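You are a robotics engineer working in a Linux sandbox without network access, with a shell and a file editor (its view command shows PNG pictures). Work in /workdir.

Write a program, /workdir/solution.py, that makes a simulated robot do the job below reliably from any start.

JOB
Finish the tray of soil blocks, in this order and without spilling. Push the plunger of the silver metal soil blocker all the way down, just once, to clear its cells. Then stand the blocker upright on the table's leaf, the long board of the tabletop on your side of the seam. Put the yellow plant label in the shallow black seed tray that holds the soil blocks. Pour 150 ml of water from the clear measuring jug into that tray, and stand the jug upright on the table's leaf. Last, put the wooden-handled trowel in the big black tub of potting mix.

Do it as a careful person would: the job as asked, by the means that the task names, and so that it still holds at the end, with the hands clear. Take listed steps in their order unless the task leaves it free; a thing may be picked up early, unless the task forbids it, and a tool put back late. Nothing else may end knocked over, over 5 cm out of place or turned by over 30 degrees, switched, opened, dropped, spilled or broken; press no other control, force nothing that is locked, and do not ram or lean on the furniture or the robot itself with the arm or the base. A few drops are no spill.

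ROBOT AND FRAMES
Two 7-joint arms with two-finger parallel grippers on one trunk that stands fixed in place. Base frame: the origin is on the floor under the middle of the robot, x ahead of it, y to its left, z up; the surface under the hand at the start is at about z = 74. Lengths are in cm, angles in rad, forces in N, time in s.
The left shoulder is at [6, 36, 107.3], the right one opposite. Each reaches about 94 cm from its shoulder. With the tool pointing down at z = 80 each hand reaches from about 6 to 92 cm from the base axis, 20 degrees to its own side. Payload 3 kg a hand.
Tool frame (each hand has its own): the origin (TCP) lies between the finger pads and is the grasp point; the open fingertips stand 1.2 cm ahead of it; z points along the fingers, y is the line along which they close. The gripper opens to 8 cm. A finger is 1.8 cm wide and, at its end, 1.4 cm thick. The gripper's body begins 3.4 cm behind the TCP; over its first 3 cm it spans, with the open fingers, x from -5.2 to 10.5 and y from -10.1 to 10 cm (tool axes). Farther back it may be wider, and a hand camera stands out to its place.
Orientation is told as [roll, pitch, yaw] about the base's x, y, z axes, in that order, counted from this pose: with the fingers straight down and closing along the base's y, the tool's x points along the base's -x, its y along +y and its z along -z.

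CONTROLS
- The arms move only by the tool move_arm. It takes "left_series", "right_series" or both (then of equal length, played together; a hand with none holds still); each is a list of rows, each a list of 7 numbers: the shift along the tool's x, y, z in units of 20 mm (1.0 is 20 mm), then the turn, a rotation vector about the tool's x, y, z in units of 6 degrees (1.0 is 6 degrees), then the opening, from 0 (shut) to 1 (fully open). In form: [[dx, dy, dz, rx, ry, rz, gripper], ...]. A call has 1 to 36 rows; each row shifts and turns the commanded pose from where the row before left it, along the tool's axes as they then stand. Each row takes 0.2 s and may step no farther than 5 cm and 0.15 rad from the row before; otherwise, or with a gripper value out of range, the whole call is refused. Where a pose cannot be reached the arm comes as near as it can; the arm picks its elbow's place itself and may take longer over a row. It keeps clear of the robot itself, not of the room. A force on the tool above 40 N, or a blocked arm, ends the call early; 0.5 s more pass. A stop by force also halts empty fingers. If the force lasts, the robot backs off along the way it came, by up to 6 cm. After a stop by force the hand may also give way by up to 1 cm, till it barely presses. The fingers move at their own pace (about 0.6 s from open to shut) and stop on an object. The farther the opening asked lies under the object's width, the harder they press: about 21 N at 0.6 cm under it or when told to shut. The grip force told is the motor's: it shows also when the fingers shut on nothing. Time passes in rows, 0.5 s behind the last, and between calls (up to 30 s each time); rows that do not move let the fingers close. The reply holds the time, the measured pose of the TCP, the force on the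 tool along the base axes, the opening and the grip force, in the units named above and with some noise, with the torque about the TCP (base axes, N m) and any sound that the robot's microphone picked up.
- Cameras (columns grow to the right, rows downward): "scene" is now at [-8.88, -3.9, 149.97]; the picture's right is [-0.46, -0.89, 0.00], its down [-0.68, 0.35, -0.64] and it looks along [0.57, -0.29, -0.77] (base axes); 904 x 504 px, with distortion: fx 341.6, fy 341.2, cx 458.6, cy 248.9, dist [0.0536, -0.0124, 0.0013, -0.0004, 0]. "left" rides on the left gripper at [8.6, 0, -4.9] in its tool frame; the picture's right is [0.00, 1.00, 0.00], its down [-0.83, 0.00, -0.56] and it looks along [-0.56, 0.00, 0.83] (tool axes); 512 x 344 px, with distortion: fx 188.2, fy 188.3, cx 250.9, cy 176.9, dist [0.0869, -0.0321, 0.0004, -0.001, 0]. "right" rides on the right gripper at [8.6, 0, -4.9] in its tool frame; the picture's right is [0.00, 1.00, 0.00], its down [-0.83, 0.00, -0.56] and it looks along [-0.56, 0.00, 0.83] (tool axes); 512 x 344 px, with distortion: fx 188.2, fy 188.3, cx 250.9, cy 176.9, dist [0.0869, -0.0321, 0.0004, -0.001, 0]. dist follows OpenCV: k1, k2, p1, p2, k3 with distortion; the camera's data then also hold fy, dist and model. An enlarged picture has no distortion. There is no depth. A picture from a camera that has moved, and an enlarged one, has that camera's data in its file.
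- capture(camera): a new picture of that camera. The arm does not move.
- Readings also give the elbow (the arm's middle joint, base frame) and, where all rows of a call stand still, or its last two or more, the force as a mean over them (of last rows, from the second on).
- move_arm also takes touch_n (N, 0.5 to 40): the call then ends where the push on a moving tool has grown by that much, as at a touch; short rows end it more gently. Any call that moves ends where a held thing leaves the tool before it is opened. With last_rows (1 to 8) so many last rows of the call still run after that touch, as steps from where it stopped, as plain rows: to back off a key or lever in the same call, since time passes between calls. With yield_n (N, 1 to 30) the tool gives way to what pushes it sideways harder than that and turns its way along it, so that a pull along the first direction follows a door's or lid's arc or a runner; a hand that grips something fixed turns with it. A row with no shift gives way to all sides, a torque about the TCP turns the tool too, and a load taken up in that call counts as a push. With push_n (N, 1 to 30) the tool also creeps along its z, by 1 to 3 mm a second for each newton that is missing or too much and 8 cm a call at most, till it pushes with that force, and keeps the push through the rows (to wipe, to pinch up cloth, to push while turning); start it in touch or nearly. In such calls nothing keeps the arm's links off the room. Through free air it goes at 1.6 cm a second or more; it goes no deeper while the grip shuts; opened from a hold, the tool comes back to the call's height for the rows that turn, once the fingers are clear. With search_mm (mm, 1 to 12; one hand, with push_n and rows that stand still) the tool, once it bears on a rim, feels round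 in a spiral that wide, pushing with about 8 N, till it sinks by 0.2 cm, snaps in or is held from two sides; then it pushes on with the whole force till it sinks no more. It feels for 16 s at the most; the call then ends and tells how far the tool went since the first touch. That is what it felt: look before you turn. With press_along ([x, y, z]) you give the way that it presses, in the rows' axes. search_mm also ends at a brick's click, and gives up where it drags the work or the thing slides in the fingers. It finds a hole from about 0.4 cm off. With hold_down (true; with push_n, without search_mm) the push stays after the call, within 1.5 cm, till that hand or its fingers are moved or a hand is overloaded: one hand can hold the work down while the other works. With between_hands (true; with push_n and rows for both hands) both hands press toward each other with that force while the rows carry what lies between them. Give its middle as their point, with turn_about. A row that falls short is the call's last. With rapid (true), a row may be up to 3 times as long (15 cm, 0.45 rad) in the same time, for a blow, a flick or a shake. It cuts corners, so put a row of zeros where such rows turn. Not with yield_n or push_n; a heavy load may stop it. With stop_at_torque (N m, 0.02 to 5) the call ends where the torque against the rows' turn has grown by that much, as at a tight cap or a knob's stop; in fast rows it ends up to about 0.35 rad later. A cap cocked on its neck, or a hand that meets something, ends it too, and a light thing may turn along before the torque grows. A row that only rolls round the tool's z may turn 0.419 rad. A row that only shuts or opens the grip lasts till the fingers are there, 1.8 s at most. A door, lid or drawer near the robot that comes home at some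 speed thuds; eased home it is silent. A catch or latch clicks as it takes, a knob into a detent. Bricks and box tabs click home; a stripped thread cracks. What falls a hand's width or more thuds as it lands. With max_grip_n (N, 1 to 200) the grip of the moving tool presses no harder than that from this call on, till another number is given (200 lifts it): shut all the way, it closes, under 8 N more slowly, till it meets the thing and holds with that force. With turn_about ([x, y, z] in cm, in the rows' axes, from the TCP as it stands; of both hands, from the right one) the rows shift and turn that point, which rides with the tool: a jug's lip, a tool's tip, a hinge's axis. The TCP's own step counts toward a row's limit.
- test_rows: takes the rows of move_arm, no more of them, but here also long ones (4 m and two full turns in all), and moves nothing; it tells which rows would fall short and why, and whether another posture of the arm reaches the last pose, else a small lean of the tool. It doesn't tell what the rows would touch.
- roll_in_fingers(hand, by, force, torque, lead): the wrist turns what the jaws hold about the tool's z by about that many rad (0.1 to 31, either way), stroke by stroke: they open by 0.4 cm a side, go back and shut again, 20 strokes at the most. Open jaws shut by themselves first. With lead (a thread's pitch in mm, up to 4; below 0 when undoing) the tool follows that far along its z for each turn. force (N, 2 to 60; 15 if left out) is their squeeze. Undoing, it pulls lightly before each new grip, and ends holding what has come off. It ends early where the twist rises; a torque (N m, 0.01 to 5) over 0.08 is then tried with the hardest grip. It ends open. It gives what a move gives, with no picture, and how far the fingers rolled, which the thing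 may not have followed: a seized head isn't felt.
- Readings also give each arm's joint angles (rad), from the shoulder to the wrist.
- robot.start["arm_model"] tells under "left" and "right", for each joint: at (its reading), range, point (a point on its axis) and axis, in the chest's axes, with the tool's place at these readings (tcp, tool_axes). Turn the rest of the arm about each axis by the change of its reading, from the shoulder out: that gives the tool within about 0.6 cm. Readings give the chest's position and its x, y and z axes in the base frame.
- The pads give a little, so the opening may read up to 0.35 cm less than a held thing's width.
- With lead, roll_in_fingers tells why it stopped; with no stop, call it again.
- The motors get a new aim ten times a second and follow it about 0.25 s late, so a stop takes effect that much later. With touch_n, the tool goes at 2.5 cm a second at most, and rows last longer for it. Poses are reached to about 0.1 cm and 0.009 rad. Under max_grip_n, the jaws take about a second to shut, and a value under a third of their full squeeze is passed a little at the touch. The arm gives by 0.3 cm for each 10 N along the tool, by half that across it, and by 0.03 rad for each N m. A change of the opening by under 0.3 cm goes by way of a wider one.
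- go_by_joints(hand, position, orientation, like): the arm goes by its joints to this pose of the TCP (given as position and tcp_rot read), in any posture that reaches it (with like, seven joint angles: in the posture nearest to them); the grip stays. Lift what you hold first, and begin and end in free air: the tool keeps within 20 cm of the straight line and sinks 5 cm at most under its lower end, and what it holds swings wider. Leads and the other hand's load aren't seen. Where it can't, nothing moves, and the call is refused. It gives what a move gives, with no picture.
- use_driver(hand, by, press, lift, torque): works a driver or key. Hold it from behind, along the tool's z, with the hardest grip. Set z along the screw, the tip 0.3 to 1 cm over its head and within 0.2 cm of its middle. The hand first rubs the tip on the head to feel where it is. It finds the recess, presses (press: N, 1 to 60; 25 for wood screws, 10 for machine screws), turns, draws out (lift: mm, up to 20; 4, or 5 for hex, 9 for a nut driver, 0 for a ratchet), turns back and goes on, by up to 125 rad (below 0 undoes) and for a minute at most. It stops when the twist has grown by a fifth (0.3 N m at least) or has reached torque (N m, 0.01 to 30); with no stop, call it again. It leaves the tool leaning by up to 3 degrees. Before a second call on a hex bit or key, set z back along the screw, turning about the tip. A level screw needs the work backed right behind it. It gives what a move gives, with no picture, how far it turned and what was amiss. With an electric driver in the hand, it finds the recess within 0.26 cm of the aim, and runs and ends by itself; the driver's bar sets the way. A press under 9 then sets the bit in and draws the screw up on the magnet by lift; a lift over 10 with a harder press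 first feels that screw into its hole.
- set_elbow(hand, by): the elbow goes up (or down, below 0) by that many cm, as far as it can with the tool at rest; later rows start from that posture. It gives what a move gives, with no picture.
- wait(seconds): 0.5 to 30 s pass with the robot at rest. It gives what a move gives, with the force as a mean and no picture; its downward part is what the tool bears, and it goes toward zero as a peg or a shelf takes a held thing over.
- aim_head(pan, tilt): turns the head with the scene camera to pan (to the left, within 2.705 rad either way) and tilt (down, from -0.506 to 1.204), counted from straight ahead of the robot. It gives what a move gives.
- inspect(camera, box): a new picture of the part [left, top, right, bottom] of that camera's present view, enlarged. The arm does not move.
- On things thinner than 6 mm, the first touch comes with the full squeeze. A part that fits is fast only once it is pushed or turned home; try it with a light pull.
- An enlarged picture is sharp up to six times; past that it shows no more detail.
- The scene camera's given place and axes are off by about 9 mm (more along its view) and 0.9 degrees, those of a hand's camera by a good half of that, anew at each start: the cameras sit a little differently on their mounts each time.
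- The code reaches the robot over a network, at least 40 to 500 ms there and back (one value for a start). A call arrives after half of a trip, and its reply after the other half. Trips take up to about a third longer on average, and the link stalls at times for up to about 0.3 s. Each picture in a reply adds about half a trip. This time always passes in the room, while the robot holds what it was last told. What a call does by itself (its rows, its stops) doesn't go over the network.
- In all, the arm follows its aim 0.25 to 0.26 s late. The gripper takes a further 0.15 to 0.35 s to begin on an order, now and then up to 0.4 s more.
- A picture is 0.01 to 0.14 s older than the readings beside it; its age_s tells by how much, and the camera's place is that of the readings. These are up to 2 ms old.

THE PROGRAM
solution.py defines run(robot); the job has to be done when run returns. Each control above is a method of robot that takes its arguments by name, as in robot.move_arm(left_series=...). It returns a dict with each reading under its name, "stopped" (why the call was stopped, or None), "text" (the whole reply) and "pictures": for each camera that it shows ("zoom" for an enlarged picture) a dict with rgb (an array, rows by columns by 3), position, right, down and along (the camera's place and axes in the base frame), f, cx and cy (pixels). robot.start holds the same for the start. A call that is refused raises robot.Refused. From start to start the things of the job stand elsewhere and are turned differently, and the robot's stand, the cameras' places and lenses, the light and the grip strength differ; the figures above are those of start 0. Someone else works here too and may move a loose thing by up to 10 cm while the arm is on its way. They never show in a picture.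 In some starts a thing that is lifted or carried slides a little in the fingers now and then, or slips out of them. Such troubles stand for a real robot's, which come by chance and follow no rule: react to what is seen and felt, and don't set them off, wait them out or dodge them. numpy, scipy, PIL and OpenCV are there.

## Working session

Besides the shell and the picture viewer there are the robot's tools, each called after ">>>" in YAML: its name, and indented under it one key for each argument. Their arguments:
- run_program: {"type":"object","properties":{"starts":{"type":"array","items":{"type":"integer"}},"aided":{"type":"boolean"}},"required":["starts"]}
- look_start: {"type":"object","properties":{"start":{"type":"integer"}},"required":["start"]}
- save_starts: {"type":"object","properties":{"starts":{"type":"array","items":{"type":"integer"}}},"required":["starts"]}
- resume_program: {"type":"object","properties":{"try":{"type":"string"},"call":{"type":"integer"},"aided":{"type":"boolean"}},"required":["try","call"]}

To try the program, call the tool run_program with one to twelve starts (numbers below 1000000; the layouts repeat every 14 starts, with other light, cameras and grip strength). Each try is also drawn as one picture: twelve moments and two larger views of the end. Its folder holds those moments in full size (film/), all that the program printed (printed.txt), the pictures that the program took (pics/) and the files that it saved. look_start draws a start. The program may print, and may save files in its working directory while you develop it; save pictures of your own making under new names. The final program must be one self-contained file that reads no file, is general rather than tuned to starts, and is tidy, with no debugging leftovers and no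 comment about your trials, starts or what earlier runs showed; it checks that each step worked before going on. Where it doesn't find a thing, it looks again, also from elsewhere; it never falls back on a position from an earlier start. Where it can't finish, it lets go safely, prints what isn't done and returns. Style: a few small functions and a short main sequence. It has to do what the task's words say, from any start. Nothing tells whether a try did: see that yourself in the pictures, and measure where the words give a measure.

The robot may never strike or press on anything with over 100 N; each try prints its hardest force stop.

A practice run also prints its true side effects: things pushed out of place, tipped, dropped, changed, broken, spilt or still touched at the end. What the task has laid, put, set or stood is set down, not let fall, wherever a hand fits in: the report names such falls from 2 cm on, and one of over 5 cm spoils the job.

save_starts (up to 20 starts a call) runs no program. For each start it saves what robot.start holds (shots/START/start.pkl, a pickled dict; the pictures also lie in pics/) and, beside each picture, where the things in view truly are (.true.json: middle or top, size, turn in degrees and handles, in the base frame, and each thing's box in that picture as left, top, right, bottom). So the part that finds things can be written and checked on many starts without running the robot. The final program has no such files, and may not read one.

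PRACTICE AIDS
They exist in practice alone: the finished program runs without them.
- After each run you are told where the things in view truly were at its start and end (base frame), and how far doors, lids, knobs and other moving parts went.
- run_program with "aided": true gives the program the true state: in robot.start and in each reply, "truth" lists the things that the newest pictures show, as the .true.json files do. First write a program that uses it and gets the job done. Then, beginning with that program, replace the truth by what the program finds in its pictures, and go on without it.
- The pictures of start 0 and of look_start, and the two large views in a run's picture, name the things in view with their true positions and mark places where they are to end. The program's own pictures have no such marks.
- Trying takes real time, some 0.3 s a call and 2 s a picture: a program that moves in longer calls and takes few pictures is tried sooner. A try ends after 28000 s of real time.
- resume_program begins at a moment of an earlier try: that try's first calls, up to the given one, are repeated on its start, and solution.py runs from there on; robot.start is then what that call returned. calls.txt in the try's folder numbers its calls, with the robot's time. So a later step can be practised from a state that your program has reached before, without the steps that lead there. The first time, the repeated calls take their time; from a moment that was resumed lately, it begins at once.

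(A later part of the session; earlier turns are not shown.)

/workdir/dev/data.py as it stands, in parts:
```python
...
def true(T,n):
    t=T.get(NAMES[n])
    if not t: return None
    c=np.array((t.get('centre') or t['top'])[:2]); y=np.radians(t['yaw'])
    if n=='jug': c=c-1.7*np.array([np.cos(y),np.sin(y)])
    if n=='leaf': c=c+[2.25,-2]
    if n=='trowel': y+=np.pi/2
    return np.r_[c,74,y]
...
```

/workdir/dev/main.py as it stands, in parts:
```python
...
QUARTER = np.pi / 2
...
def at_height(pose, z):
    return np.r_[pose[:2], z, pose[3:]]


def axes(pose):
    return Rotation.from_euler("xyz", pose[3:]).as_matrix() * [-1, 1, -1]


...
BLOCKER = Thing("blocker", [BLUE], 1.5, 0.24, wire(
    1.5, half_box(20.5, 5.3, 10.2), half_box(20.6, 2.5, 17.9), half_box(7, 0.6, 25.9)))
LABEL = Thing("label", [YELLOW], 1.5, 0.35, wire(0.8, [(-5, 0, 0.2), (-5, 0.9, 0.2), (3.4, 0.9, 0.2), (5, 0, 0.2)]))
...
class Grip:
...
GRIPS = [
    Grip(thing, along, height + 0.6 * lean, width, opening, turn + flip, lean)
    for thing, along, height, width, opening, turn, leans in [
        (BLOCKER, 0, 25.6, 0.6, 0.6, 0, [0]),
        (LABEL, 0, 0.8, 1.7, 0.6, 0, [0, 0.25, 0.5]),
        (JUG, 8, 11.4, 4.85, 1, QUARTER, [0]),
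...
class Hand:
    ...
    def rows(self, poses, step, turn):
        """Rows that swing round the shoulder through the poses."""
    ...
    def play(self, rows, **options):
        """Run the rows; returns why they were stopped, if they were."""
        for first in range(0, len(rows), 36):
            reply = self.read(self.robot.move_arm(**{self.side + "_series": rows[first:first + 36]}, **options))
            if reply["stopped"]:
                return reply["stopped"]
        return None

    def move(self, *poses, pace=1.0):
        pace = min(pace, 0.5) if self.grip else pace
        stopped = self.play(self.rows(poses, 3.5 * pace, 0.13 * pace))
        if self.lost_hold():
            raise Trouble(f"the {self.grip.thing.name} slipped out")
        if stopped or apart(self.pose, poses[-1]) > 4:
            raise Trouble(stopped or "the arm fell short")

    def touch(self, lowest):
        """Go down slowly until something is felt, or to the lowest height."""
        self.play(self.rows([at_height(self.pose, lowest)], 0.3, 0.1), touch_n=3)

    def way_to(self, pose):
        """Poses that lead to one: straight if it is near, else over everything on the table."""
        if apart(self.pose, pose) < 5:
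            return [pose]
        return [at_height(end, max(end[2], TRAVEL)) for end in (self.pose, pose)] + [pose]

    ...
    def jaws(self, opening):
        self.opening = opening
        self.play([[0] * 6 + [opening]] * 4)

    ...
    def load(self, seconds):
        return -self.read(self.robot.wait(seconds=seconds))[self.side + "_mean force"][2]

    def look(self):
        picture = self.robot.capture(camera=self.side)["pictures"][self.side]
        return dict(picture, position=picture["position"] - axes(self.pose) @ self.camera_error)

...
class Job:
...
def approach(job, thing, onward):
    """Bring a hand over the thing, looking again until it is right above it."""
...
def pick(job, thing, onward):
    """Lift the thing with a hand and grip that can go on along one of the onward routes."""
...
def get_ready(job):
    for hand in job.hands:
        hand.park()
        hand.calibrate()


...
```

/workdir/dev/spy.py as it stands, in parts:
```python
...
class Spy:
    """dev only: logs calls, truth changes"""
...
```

```bash
cd /workdir; for s in 118 119 120 122 125; do echo == $s; grep -v '^$' runs/017_start$s/spy.txt | grep -B1 -A1 -E "40 N|above 40|limit" | cut -c1-260 | grep -v "fall short" | head -8; done; echo; for s in 119 122; do echo == $s;  grep -v '^$' runs/017_start$s/spy.txt | sed -n '/STEP lay_label/,/STEP water/p' | grep -B7 "slipped" | cut -c1-220; done
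```

```text
== 118
  #124 move r 487.9 [37.01, -24.78, 84.8] [0.003, -0.003, 0.011] [0.5, -0.4, 0.0] gap 4.79 0.1 q [0.4, -0.1, -0.1, 2.9, -0.0, 0.3, 0.3] 
  #125 move r 495.4 [37.02, -24.83, 75.33] [0.0, -0.001, 0.009] [0.3, 0.8, 0.3] gap 4.79 0.1 q [0.4, 0.3, 0.0, 2.9, 0.1, -0.0, 0.3] stops so far: 1, the hardest at 40 N | stopped in row 34 (right hand): the force on the tool passed its limit at 40 N (the readi
FIT check_unmoved/pick trowel [ 38.88 -24.7   74.     0.01] q 0.25 err [ 0.77 -0.    0.65] 0.1s
  #127 move r 497.6 [37.0, -24.82, 75.26] [0.002, 0.0, 0.009] [0.08, 0.0, 0.38] gap 0.87 23.6 q [0.4, 0.3, 0.0, 2.9, 0.1, -0.0, 0.3] stops so far: 1, the hardest at 40 N
  #128 move r 499.2 [37.01, -24.75, 77.82] [0.0, 0.0, 0.011] [-0.4, -0.4, -1.3] gap 0.87 23.9 q [0.4, 0.2, -0.0, 2.9, 0.1, 0.0, 0.3] stops so far: 1, the hardest at 40 N
      TRUE garden trowel [38.1, -24.7, 77.2] -90.0 84
  #129 move r 504.6 [32.37, -4.6, 94.82] [0.0, 0.0, 0.011] [1.2, -1.2, -1.8] gap 0.87 24.5 q [1.0, -0.2, -0.1, 2.7, -0.0, 0.7, 0.9] stops so far: 1, the hardest at 40 N
      TRUE garden trowel [33.5, -4.6, 94.2] -90.0 84
== 119
  #43 move l 109.8 [48.11, 33.2, 84.75] [-0.002, 0.005, -0.117] [-0.1, -0.3, -0.4] gap 4.79 0.2 q [-0.1, 0.1, 0.1, 2.7, -0.0, 0.4, -0.0] 
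  #44 move l 117.5 [48.05, 33.4, 75.24] [-0.002, 0.005, -0.115] [-0.2, -0.8, 1.5] gap 4.79 0.0 q [-0.0, 0.4, 0.1, 2.6, -0.1, 0.1, 0.0] stops so far: 1, the hardest at 40 N | stopped in row 34 (left hand): the force on the tool passed its limit at 40 N (the rea
FIT check_unmoved/pick label [48.02 33.23 74.   -0.12] q 0.70 err [-0.08 -0.07 -0.77] 0.1s
  #46 move l 120.3 [48.05, 33.4, 75.25] [-0.003, 0.003, -0.115] [0.02, 0.24, 0.09] gap 1.7 35.2 q [-0.0, 0.4, 0.1, 2.6, -0.1, 0.1, 0.0] stops so far: 1, the hardest at 40 N
  #47 move l 122.2 [48.0, 33.4, 77.71] [-0.002, 0.003, -0.115] [0.7, 0.1, 0.2] gap 1.7 35.3 q [-0.0, 0.3, 0.1, 2.6, -0.1, 0.2, 0.0] stops so far: 1, the hardest at 40 N
      TRUE plant label [48.1, 33.4, 76.5] 173.0 0
  #48 move l 125.1 [47.98, 33.31, 94.84] [-0.003, 0.003, -0.124] [0.2, -0.5, -0.2] gap 1.7 35.7 q [-0.1, -0.2, 0.1, 2.6, 0.0, 0.7, -0.1] stops so far: 1, the hardest at 40 N
      TRUE plant label [48.1, 33.3, 93.7] 173.0 0
== 120
  #60 move l 114.8 [37.0, 39.07, 84.71] [0.002, 0.0, -1.388] [0.6, 0.2, -0.9] gap 4.85 0.1 q [0.2, -0.2, -0.3, 3.0, -0.2, 0.3, -1.4] 
  #61 move l 122.3 [37.1, 39.16, 75.28] [0.004, 0.0, -1.388] [0.9, 0.0, 0.2] gap 4.85 0.1 q [-0.1, 0.3, 0.1, 2.9, 0.4, -0.1, -1.8] stops so far: 1, the hardest at 40 N | stopped in row 34 (left hand): the force on the tool passed its limit at 40 N (the reading
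FIT check_unmoved/pick label [36.97 38.98 74.    1.75] q 0.72 err [-0.03  0.08  0.42] 0.1s
  #63 move l 124.2 [37.13, 39.16, 75.25] [0.0, 0.0, -1.389] [0.03, 0.01, 0.02] gap 1.69 35.8 q [-0.1, 0.3, 0.1, 2.9, 0.4, -0.1, -1.8] stops so far: 1, the hardest at 40 N
  #64 move l 125.8 [36.81, 39.12, 77.79] [0.0, 0.0, -1.389] [0.7, 0.0, 0.8] gap 1.69 35.7 q [0.0, 0.2, -0.0, 2.9, 0.4, 0.0, -1.8] stops so far: 1, the hardest at 40 N
      TRUE plant label [36.9, 38.9, 76.6] -80.0 0
  #65 move l 127.5 [36.84, 39.01, 85.56] [0.002, 0.0, -1.389] [-0.7, -0.2, 0.9] gap 0.0 27.7 q [0.2, -0.2, -0.4, 3.0, -0.2, 0.3, -1.3] heard: thud | stops so far: 1, the hardest at 40 N | stopped in row 6 (left hand): the held thing left the tool; the commande
      TRUE plant label [37.0, 39.0, 74.1] -80.0 0
== 122
  #43 move l 91.2 [36.46, 47.26, 84.75] [0.005, 0.0, 0.009] [-0.8, 0.5, 1.3] gap 4.85 0.0 q [-0.3, -0.1, -0.1, 3.0, -0.1, 0.3, -0.3] 
  #44 move l 98.7 [36.51, 47.13, 75.26] [0.003, 0.0, 0.009] [0.1, 0.9, 1.1] gap 4.85 0.0 q [-0.3, 0.3, 0.0, 2.9, 0.1, -0.1, -0.4] stops so far: 1, the hardest at 40 N | stopped in row 34 (left hand): the force on the tool passed its limit at 40 N (the readings
FIT check_unmoved/pick label [36.39 47.3  74.    0.01] q 0.75 err [-0.11 -0.   -0.58] 0.1s
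  #46 move l 100.8 [36.51, 47.12, 75.24] [0.003, 0.0, 0.009] [-0.18, -0.24, 0.02] gap 1.67 34.7 q [-0.3, 0.3, 0.0, 2.9, 0.1, -0.1, -0.4] stops so far: 1, the hardest at 40 N
  #47 move l 102.4 [36.45, 47.26, 77.75] [0.003, 0.0, 0.007] [-0.5, -0.2, 0.3] gap 1.67 34.6 q [-0.3, 0.2, -0.0, 2.9, 0.1, 0.0, -0.4] stops so far: 1, the hardest at 40 N
      TRUE plant label [36.4, 47.3, 76.6] -180.0 0
  #48 move l 105.0 [36.54, 47.07, 94.79] [0.003, 0.0, 0.009] [0.0, 0.3, 0.4] gap 1.67 35.0 q [-0.3, -0.5, -0.1, 2.9, -0.1, 0.7, -0.3] stops so far: 1, the hardest at 40 N
      TRUE plant label [36.5, 47.1, 93.6] -180.0 0
== 125
  #43 move l 98.0 [32.29, 24.0, 84.86] [-0.002, 0.247, 0.026] [0.4, -0.6, -0.3] gap 4.81 0.0 q [0.2, -0.2, 0.3, 2.9, 0.3, 0.6, 0.2] 
  #44 move l 105.5 [32.25, 23.99, 75.42] [-0.002, 0.247, 0.026] [-0.3, 0.3, 0.1] gap 4.81 0.1 q [0.2, 0.3, 0.2, 2.9, 0.2, 0.2, 0.2] stops so far: 1, the hardest at 40 N | stopped in row 34 (left hand): the force on the tool passed its limit at 40 N (the readin
      TRUE plant label [32.0, 15.2, 74.1] 175.0 0
--
CHOSE label 72 left turn 0.00 lean 0.25 [32.22 24.   84.95  0.    0.25  0.03] [76.35  7.3  75.55  0.    0.25 -1.64] r [28, 28, 28, 75, 75] tw [1.2, -0.5] 0.1s
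  #47 move l 110.6 [32.28, 24.0, 84.93] [-0.002, 0.251, 0.026] [0.5, 0.2, 0.0] gap 4.81 0.1 q [0.2, -0.2, 0.3, 2.9, 0.3, 0.6, 0.2] stops so far: 1, the hardest at 40 N
FIT see/approach label [32.03 15.09 74.   -0.1 ] q 0.79 err [ 0.03 -0.11 -0.81] 0.2s
--

== 119
  #46 move l 120.3 [48.05, 33.4, 75.25] [-0.003, 0.003, -0.115] [0.02, 0.24, 0.09] gap 1.7 35.2 q [-0.0, 0.4, 0.1, 2.6, -0.1, 0.1, 0.0] stops so far: 1, the hardest at 40 N
  #47 move l 122.2 [48.0, 33.4, 77.71] [-0.002, 0.003, -0.115] [0.7, 0.1, 0.2] gap 1.7 35.3 q [-0.0, 0.3, 0.1, 2.6, -0.1, 0.2, 0.0] stops so far: 1, the hardest at 40 N
      TRUE plant label [48.1, 33.4, 76.5] 173.0 0
  #48 move l 125.1 [47.98, 33.31, 94.84] [-0.003, 0.003, -0.124] [0.2, -0.5, -0.2] gap 1.7 35.7 q [-0.1, -0.2, 0.1, 2.6, 0.0, 0.7, -0.1] stops so far: 1, the hardest at 40 N
      TRUE plant label [48.1, 33.3, 93.7] 173.0 0
  #49 move l 127.7 [47.96, 33.03, 106.41] [-0.004, 0.0, -0.124] [-0.4, -0.2, 0.3] gap 0.01 23.9 q [-0.1, -0.4, 0.1, 2.5, 0.1, 1.0, -0.1] heard: thud | stops so far: 1, the hardest at 40 N | stopped in row 9 (left hand): 
      TRUE plant label [48.0, 33.1, 74.3] 173.0 0
TROUBLE Trouble('the label slipped out')
--
  #60 move l 154.8 [52.86, 13.59, 109.91] [0.007, -0.002, -0.061] [-0.1, -0.4, 0.4] gap 1.67 34.6 q [0.1, -0.1, 0.4, 2.1, 0.0, 1.1, 0.4] stops so far: 1, the hardest at 40 N
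      TRUE plant label [52.9, 13.6, 108.7] 176.0 0
FIT see/look_into tray [80.09 10.82 74.   -0.03] q 0.41 err [-1.21 -0.18  2.19] 0.3s
  #62 every row is in reach
CHOSE label 6 left turn 0.00 lean 0.00 [69.15 12.66 95.4   0.    0.   -1.6 ] [69.15 12.66 75.4   0.    0.   -1.6 ] r [67, 67] tw [-0.5, -0.5] 0.0s
  #63 move l 161.9 [68.57, 12.66, 96.01] [-0.003, 0.002, -1.545] [0.9, 0.2, 0.2] gap 0.0 27.5 q [0.0, 0.5, 0.4, 1.7, -0.2, 1.0, -1.1] heard: thud | stops so far: 1, the hardest at 40 N | stopped in row 25 (left hand): th
      TRUE plant label [68.3, 12.7, 74.5] 92.0 0
TROUBLE Trouble('the label slipped out')
--
  #69 move l 176.1 [68.2, 12.74, 75.71] [-0.002, 0.0, -1.543] [0.0, -0.2, 0.3] gap 4.8 0.0 q [0.1, 0.8, 0.3, 1.7, -0.3, 0.6, -1.0] stops so far: 1, the hardest at 40 N | stopped in row 33 (left hand): the force on the to
FIT check_unmoved/pick label [68.19 11.39 74.   -1.54] q 0.57 err [-0.11 -1.31 -0.52] 0.1s
  #71 move l 179.4 [68.22, 12.74, 75.74] [0.005, 0.002, -1.543] [-0.21, -0.06, 0.08] gap 1.69 35.1 q [0.1, 0.8, 0.3, 1.7, -0.3, 0.6, -1.0] stops so far: 1, the hardest at 40 N
  #72 move l 181.0 [68.09, 12.67, 77.74] [-0.004, 0.0, -1.543] [0.3, -0.1, 0.2] gap 1.69 34.4 q [0.1, 0.8, 0.3, 1.7, -0.3, 0.7, -1.0] stops so far: 1, the hardest at 40 N
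      TRUE plant label [68.1, 12.6, 76.6] 92.0 0
  #73 move l 183.3 [68.04, 12.43, 87.23] [0.0, -0.001, -1.543] [0.7, -0.6, 1.0] gap 0.0 27.6 q [0.1, 0.6, 0.3, 1.8, -0.3, 0.8, -1.0] stops so far: 1, the hardest at 40 N | stopped in row 7 (left hand): the held thing lef
      TRUE plant label [68.0, 12.6, 74.5] 92.0 0
TROUBLE Trouble('the label slipped out')
== 122
  #49 move l 112.2 [52.98, 19.11, 110.26] [-0.007, 0.0, -0.087] [-0.1, 0.0, -0.3] gap 1.67 35.0 q [-0.0, -0.2, 0.3, 2.2, 0.1, 1.1, 0.2] stops so far: 1, the hardest at 40 N
      TRUE plant label [53.0, 19.1, 109.1] 175.0 1
FIT see/look_into tray [78.96 15.42 74.   -0.09] q 0.41 err [-2.34 -0.58 -1.35] 0.3s
  #51 every row is in reach
CHOSE label 6 left turn 0.00 lean 0.00 [67.91 15.45 95.4   0.    0.   -1.66] [67.91 15.45 75.4   0.    0.   -1.66] r [65, 65] tw [-0.6, -0.6] 0.0s
  #52 move l 117.3 [64.18, 16.18, 98.98] [0.0, 0.005, -1.271] [0.2, -0.7, -1.5] gap 0.03 27.1 q [0.0, 0.3, 0.4, 1.9, -0.1, 1.0, -0.9] heard: thud | stops so far: 1, the hardest at 40 N | stopped in row 21 (left hand): th
      TRUE plant label [64.3, 16.1, 74.5] 107.0 0
TROUBLE Trouble('the label slipped out')
```

```bash
cd /workdir && for d in runs/016_* runs/017_*; do echo == $d; grep -v '^$' $d/spy.txt | sed -n '/STEP lay_label/,/STEP water/p' | grep -A5 "check_unmoved/pick label" | grep -E "gap 1\.|TRUE|left the|thing le" | sed -E 's/ q \[.*//; s/^ *//' | tr '\n' ' ' | sed -E 's/ move//g; s/TRUE plant label/T/g; s/, / /g' | cut -c1-400; echo; done; grep "#44" runs/017_start119/spy.txt | cut -c1-600; python3 - <<'E'
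import json
for t in json.load(open('/workdir/shots/0/pics/000_scene.true.json')):
    if 'label' in t['name']: print(t)
E
```

```text
== runs/016_start112
#48 r 109.0 [27.75 17.65 75.24] [-0.002 0.005 1.443] [0.11 0.2 -0.09] gap 1.65 34.0 #49 r 110.6 [27.78 17.77 77.8] [0.0 -0.004 1.443] [-0.4 -0.1 -0.6] gap 1.65 34.2 T [27.8 18.0 76.6] -97.0 1 #50 r 113.1 [27.85 17.76 94.84] [0.005 0.006 1.445] [0.3 0.4 -0.3] gap 1.65 34.0 T [27.9 18.0 93.7] -97.0 0 

== runs/016_start113
#59 l 127.3 [51.48 43.48 75.22] [-0.004 -0.003 -2.126] [0.11 0.11 0.42] gap 1.7 44.2 #60 l 128.9 [51.4 43.52 77.79] [0.001 0.004 -2.119] [0.2 0.1 0.1] gap 1.7 43.7 T [51.2 43.3 76.6] 59.0 1 #61 l 131.5 [51.45 43.54 94.79] [-0.004 -0.001 -2.127] [0.4 0.2 -0.2] gap 1.7 43.9 T [51.3 43.3 93.6] 58.0 0 

== runs/017_start114
#46 l 106.1 [42.69 42.53 75.24] [0.002 -0.004 -0.958] [-0.08 -0.13 0.14] gap 1.66 43.8 #47 l 107.7 [42.47 42.52 77.82] [0.0 0.004 -0.965] [0.2 -0.4 0.1] gap 1.66 44.0 T [42.4 42.6 76.7] -55.0 0 #48 l 110.4 [42.35 42.59 94.71] [0.0 0.004 -0.965] [0.0 0.1 -0.4] gap 1.66 43.7 T [42.2 42.7 93.5] -55.0 0 

== runs/017_start115
#46 l 105.0 [31.27 12.24 75.22] [-0.004 -0.003 -1.548] [-0.13 -0.11 -0.1] gap 1.66 32.0 #47 l 106.5 [31.34 12.3 77.76] [0.005 0.005 -1.548] [0.2 0.0 0.5] gap 1.66 31.9 T [31.3 12.3 76.6] -89.0 1 #48 l 109.2 [31.19 12.38 94.88] [-0.003 -0.003 -1.54] [0.1 0.3 -0.5] gap 1.66 32.1 T [31.2 12.3 93.7] -88.0 0 

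== runs/017_start116
#46 l 107.2 [39.85 41.95 75.26] [-0.004 -0.002 -0.914] [-0.09 -0.02 -0.12] gap 1.67 27.2 #47 l 108.9 [39.86 41.92 77.84] [0.004 0.004 -0.925] [-0.1 -0.4 0.3] gap 1.67 26.9 T [39.9 41.8 76.7] 127.0 0 #48 l 111.6 [39.67 42.02 94.7] [0.001 -0.004 -0.925] [0.2 0.0 -1.0] gap 1.67 26.9 T [39.8 41.9 93.5] 127.0 0 

== runs/017_start117
#46 l 104.7 [37.68 27.09 75.27] [-0.002 -0.002 -1.091] [0.09 0.07 0.26] gap 1.7 21.1 #47 l 106.3 [37.42 27.05 77.81] [0.002 0.002 -1.085] [-0.4 -0.5 0.3] gap 1.7 21.1 T [37.4 27.0 76.6] 118.0 0 #48 l 108.9 [37.5 27.09 94.86] [0.002 0.002 -1.084] [-0.5 -0.2 -0.2] gap 1.7 20.9 T [37.5 27.0 93.7] 118.0 0 

== runs/017_start118
#49 l 106.7 [35.19 43.74 75.42] [0.0 0.248 -0.16] [0.06 0.04 0.06] gap 1.7 24.0 #50 l 108.3 [35.13 43.71 77.96] [-0.004 0.255 -0.153] [-0.2 -0.2 0.4] gap 1.7 24.0 T [35.1 43.7 76.6] -8.0 0 #51 l 110.9 [35.11 43.62 94.96] [0.0 0.249 -0.157] [0.2 0.0 -0.9] gap 1.7 23.9 T [35.1 43.6 93.6] -9.0 0 

== runs/017_start119
#46 l 120.3 [48.05 33.4 75.25] [-0.003 0.003 -0.115] [0.02 0.24 0.09] gap 1.7 35.2 #47 l 122.2 [48.0 33.4 77.71] [-0.002 0.003 -0.115] [0.7 0.1 0.2] gap 1.7 35.3 T [48.1 33.4 76.5] 173.0 0 #48 l 125.1 [47.98 33.31 94.84] [-0.003 0.003 -0.124] [0.2 -0.5 -0.2] gap 1.7 35.7 T [48.1 33.3 93.7] 173.0 0 #57 l 144.3 [48.01 33.14 75.21] [0.0 -0.002 -0.11] [0.08 0.02 -0.04] gap 1.67 35.2 #58 l 146.2 [47.88

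== runs/017_start120
#52 l 104.5 [36.73 38.92 75.24] [0.0 0.0 -1.395] [0.09 0.13 -0.05] gap 1.69 36.0 #53 l 106.1 [36.68 38.93 77.72] [0.0 0.0 -1.403] [-0.2 0.2 -0.7] gap 1.69 35.7 T [36.7 38.7 76.6] -80.0 0 #54 l 108.6 [36.87 39.07 94.98] [0.0 0.0 -1.403] [-0.5 0.2 -0.2] gap 1.69 35.9 T [36.9 38.8 93.8] -80.0 0 #63 l 124.2 [37.13 39.16 75.25] [0.0 0.0 -1.389] [0.03 0.01 0.02] gap 1.69 35.8 #64 l 125.8 [36.81 39.12 77

== runs/017_start121
#46 l 109.2 [42.36 26.08 75.23] [0.0 0.002 -2.02] [-0.05 -0.02 0.08] gap 1.67 26.2 #47 l 110.9 [42.11 26.13 77.89] [0.0 0.002 -2.02] [-0.1 0.1 -0.5] gap 1.67 26.0 T [42.1 26.1 76.7] -116.0 0 #48 l 113.6 [42.27 26.04 94.93] [-0.002 0.002 -2.028] [0.3 0.3 0.1] gap 1.67 25.9 T [42.2 26.0 93.8] -116.0 0 

== runs/017_start122
#46 l 100.8 [36.51 47.12 75.24] [0.003 0.0 0.009] [-0.18 -0.24 0.02] gap 1.67 34.7 #47 l 102.4 [36.45 47.26 77.75] [0.003 0.0 0.007] [-0.5 -0.2 0.3] gap 1.67 34.6 T [36.4 47.3 76.6] -180.0 0 #48 l 105.0 [36.54 47.07 94.79] [0.003 0.0 0.009] [0.0 0.3 0.4] gap 1.67 35.0 T [36.5 47.1 93.6] -180.0 0 

== runs/017_start123

== runs/017_start124
#46 l 107.6 [47.04 40.03 75.24] [0.003 -0.002 0.513] [-0.13 0.06 0.08] gap 1.67 44.9 #47 l 109.2 [47.11 39.61 77.78] [0.001 -0.003 0.522] [0.1 0.8 0.6] gap 1.67 45.3 T [47.3 39.7 76.6] -150.0 0 #48 l 111.9 [47.23 40.0 94.78] [0.003 0.004 0.522] [-0.1 0.1 0.1] gap 1.67 45.6 T [47.4 40.1 93.6] -150.0 0 

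== runs/017_start125
#56 l 127.1 [31.88 15.13 75.25] [-0.004 -0.002 -0.085] [0.05 0.17 0.02] gap 1.68 26.5 #57 l 128.8 [32.0 15.1 77.78] [0.007 0.0 -0.085] [0.2 -0.4 -0.1] gap 1.68 25.9 T [32.2 15.1 76.6] 175.0 0 #58 l 131.4 [31.98 15.31 94.74] [-0.003 0.004 -0.089] [-0.4 0.2 0.0] gap 1.68 26.5 T [32.1 15.3 93.6] 175.0 0 #67 l 148.4 [32.09 15.1 75.25] [-0.007 -0.005 -0.145] [-0.19 0.02 0.09] gap 1.7 26.4 #68 l 150.1 [

  #44 move l 117.5 [48.05, 33.4, 75.24] [-0.002, 0.005, -0.115] [-0.2, -0.8, 1.5] gap 4.79 0.0 q [-0.0, 0.4, 0.1, 2.6, -0.1, 0.1, 0.0] stops so far: 1, the hardest at 40 N | stopped in row 34 (left hand): the force on the tool passed its limit at 40 N (the readingsTraceback (most recent call last):
  File "<stdin>", line 3, in <module>
TypeError: string indices must be integers, not 'str'
```

```bash
cd /workdir && cat > dev/sl.py <<'E'
import re,sys,glob,numpy as np
for d in sys.argv[1:]:
    out={}; z=None
    for l in open(d+'/spy.txt'):
        m=re.match(r'\s+#\d+ (move|wait) \w [\d.]+ (\[.*?\]) (\[.*?\]).*gap ([\d.]+) ([\d.]+)',l)
        if m: z=eval(m[2])[2]; r=eval(m[3]); held=float(m[4])>.3 and float(m[5])>3 and abs(r[0])<.1
        m=re.match(r'\s+TRUE (soil blocker|measuring jug|garden trowel|plant label) (\[.*?\]) (\S+) (\S+)',l)
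        if m and held: out.setdefault(m[1].split()[1][:3],[]).append('%.1f/%s'%(z-eval(m[2])[2],m[4]))
    print(d[5:],' | '.join(k+' '+' '.join(v[:7]) for k,v in out.items()))
E
python3 dev/sl.py runs/016_* runs/017_*; python3 - <<'E'
import pickle
L=pickle.load(open('/workdir/runs/017_start119/log.pkl','rb'))
print(L[3][4]['plant label'])
E
grep -v '^$' runs/017_start121/spy.txt | grep -B8 "jug slipped" | cut -c1-200
```

```text
016_start112 blo 16.5/0 16.5/0 16.5/0 16.5/0 16.5/0 | lab 1.2/1 1.1/0 1.2/1 1.1/0 1.2/0 | jug 4.3/1 4.4/1 4.5/1 4.5/2 4.5/2 4.4/1 | tro 0.8/84 0.8/84 0.8/84 0.8/84 0.8/84
016_start113 blo 16.6/0 16.6/0 16.6/0 16.6/0 16.6/0 | lab 1.2/1 1.2/0 1.1/0 1.1/0 1.2/1 1.2/0 | jug 4.5/0 4.5/1 4.6/1 4.6/1 4.6/1 4.6/1 | tro 0.6/84 0.6/84 0.6/84 0.7/84 0.6/84
017_start114 blo 16.5/0 16.6/1 16.6/1 16.6/0 16.5/0 | lab 1.1/0 1.2/0 1.2/0 1.2/0 1.2/0 | jug 4.3/2 4.4/2 4.4/2 4.5/2 4.5/2 4.4/2 4.4/2 | tro 0.7/84 0.6/84 0.6/84 0.6/84 0.6/84
017_start115 blo 16.6/0 16.6/0 16.6/0 16.6/0 16.7/0 | lab 1.2/1 1.2/0 1.2/0 1.1/0 1.2/0 | jug 4.0/2 4.7/2 4.8/3 4.7/3 4.8/3 4.8/3 4.8/3
017_start116 blo 16.5/0 17.0/1 17.1/2 17.0/2 17.1/1 | lab 1.1/0 1.2/0 1.1/0 1.2/0 1.2/0 | jug 4.7/1 4.8/2 4.8/2 6.2/4 6.1/4 6.2/4
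017_start117 blo 16.5/0 16.6/0 16.6/1 16.6/1 16.6/0 | lab 1.2/0 1.2/0 1.2/0 1.1/1 1.1/1
017_start118 blo 16.5/1 16.5/0 16.6/0 16.5/0 16.6/0 | lab 1.4/0 1.4/0 1.3/15 1.3/0 1.4/0 | jug 4.4/3 4.3/3 4.4/3 4.4/3 4.7/4 4.7/4 4.7/4 | tro 0.6/84 0.6/84 0.6/84 0.7/84 0.7/84
017_start119 blo 16.1/7 16.2/8 16.1/10 16.0/9 16.0/10 | lab 1.2/0 1.1/0 1.2/0 1.1/0 1.2/0 1.1/0 1.2/0 | jug 4.5/2 4.5/2 4.5/3 5.0/4 5.1/4 5.1/4
017_start120 blo 16.5/0 16.5/1 16.6/0 16.6/0 16.5/0 | lab 1.1/0 1.2/0 1.2/0 1.2/0 1.2/0 1.1/0 1.2/0
017_start121 blo 16.6/0 16.6/0 16.6/1 16.6/0 16.7/0 | lab 1.2/0 1.1/0 1.1/0 1.2/0 1.2/0 1.2/0 | jug 4.5/3 5.0/4 5.0/4 5.0/4 5.0/4 5.0/4 5.0/4
017_start122 blo 16.6/0 16.6/2 16.7/2 16.7/2 16.6/1 | lab 1.2/0 1.2/0 1.2/1
017_start123 blo 16.6/0 16.6/0 16.6/0 16.6/0 16.6/0
017_start124 blo 16.6/1 16.6/0 16.6/1 16.6/1 16.5/1 | lab 1.2/0 1.2/0 1.2/1 1.1/0 1.2/0 | jug 4.1/1 4.3/0 4.3/0 4.3/0 4.5/1 4.5/1 4.4/1 | tro 0.9/84 0.9/84 0.8/84 0.8/84 0.8/84 0.8/84
017_start125 blo 16.5/0 16.5/0 17.1/1 17.6/1 17.5/0 | lab 1.2/0 1.1/0 1.2/0 1.2/0 1.2/0 1.2/1 1.2/0 | jug 4.2/2 4.1/2 4.2/2 4.8/4 4.8/4 4.8/4 4.8/4
{'name': 'plant label', 'centre': [48.1, 33.3, 74.1], 'size': [10.0, 1.8, 0.2], 'yaw': 174.0, 'tilt': 0, 'foot_top_z': [74.0, 74.2]}
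  #150 move l 553.0 [45.16, 44.99, 85.51] [0.0, 0.002, -1.442] [0.1, 0.3, -0.4] gap 7.99 0.1 q [0.4, 0.0, -0.7, 2.7, 0.1, 0.4, -1.7] 
FIT check_unmoved/pick jug [37.23 44.11 74.    0.14] q 0.30 err [ 0.31  0.08 -1.23] 0.1s
  #152 move l 555.5 [45.18, 45.01, 85.55] [0.009, 0.002, -1.442] [-0.72, 0.03, 0.35] gap 4.84 26.0 q [0.4, 0.0, -0.7, 2.7, 0.1, 0.4, -1.7] 
      TRUE measuring jug [39.0, 44.3, 81.3] 10.0 1
  #153 move l 557.4 [45.1, 45.33, 88.38] [-0.002, 0.002, -1.431] [0.2, -0.2, -3.6] gap 4.76 24.3 q [0.4, -0.1, -0.7, 2.7, -0.1, 0.5, -1.6] 
      TRUE measuring jug [39.0, 44.5, 83.8] 11.0 2
  #154 move l 559.3 [44.87, 45.06, 96.4] [-0.004, 0.002, -1.431] [0.7, -0.1, 0.4] gap 0.0 20.8 q [0.4, -0.3, -0.6, 2.7, -0.3, 0.8, -1.4] stopped in row 7 (left hand): the held thing left the tool; the
      TRUE measuring jug [42.0, 44.7, 81.2] 12.0 0
TROUBLE Trouble('the jug slipped out')
```

```bash
cd /workdir && cat > dev/e12.py <<'E'

def run(robot):
    global SPY
    SPY=Spy(robot); job=Job(SPY); get_ready(job)
    L,R=job.hands
    hand,grip,(pose,*_)=approach(job,BLOCKER,lambda g:[[]])
    for z in (99.2,98.8,98.4,98,97.6,97.2):
        hand.move(at_height(pose,z),pace=.3); hand.jaws(0); hand.jaws(.4)
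    hand.move(at_height(pose,98.2),pace=.3); hand.jaws(0); hand.move(at_height(pose,101),pace=.15); hand.load(3); hand.look(); hand.touch(96); hand.jaws(.6); hand.move(at_height(pose,110))
    g=Grip(LABEL,-2.5,.6,1.7,.6,0,0); GRIPS[:]=[g,Grip(LABEL,2.5,.6,1.7,.6,np.pi,0)]
    hand=pick(job,LABEL,lambda g:[[]]); other=R if hand is L else L; s=np.sign(hand.shoulder[1])
    A=np.array([46,20,96,0,-.65,-s*QUARTER]); hand.move(A)
    def rel(d): return np.r_[A[:3]+axes(A)@[-d,0,1.1],0,-.65,s*QUARTER]
    other.opening=.6
    other.move(*other.way_to(rel(12))); other.look()
    for d in (8,7,6.3,5.7):
        other.play(other.rows([rel(d)],.5,.1))
    other.jaws(0); SPY.inspect(camera='scene',box=[300,120,520,242]); hand.jaws(.6)
    hand.play(hand.rows([A+np.r_[axes(A)@[0,0,1.6],0,0,0]],.5,.1)); hand.jaws(0); other.jaws(.6)
    other.move(rel(12)); SPY.inspect(camera='scene',box=[300,120,520,242]); hand.look()
E
cat dev/main.py dev/spy.py dev/hook.py dev/e12.py > solution.py
```

```text
(no output)
```

>>> run_program:
  starts: [114]
  aided: true

```text
start 114: the program ran to its end; ended at 119 s after 65 calls; force stops 0; side effects: label is still touched; picture: runs/018_start114/film.png
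truly, at the start (base frame, cm): soil blocker plunger middle [74.4, 11.8, 85.1], slid to -0.0 (shut 0.0, open 5.3); soil blocker middle [74.3, 11.8, 83.2], turned -180.0 degrees; table leaf top [40.0, 30.0, 74.0], turned 180.0 degrees; plant label middle [42.5, 42.6, 74.1], turned -55.0 degrees; seed tray middle [86.3, 11.0, 77.2], turned 176.0 degrees; measuring jug middle [33.1, -7.5, 81.2], turned 0.0 degrees; garden trowel middle [38.1, -24.7, 74.6], turned -90.0 degrees; mixing tub middle [84.9, -24.5, 81.8], turned 178.0 degrees
truly, at the end (base frame, cm): soil blocker plunger middle [74.7, 11.7, 85.1], slid to -0.0 (shut 0.0, open 5.3); soil blocker middle [74.6, 11.7, 83.2], turned -180.0 degrees; table leaf top [40.0, 30.0, 74.0], turned 180.0 degrees; plant label middle [45.7, 18.8, 96.0], turned -98.0 degrees; seed tray middle [86.3, 11.0, 77.2], turned 176.0 degrees; measuring jug middle [33.1, -7.5, 81.2], turned 0.0 degrees; garden trowel middle [38.1, -24.7, 74.6], turned -90.0 degrees; mixing tub middle [84.9, -24.5, 81.8], turned 178.0 degrees; seed packet middle [77.1, 36.2, 74.1], turned -4.0 degrees
truly, parts that move: soil blocker plunger slides from 0 (shut) to 53 (open) mm: -0 at the start, -0 to -0 on the way, -0 at the end
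```

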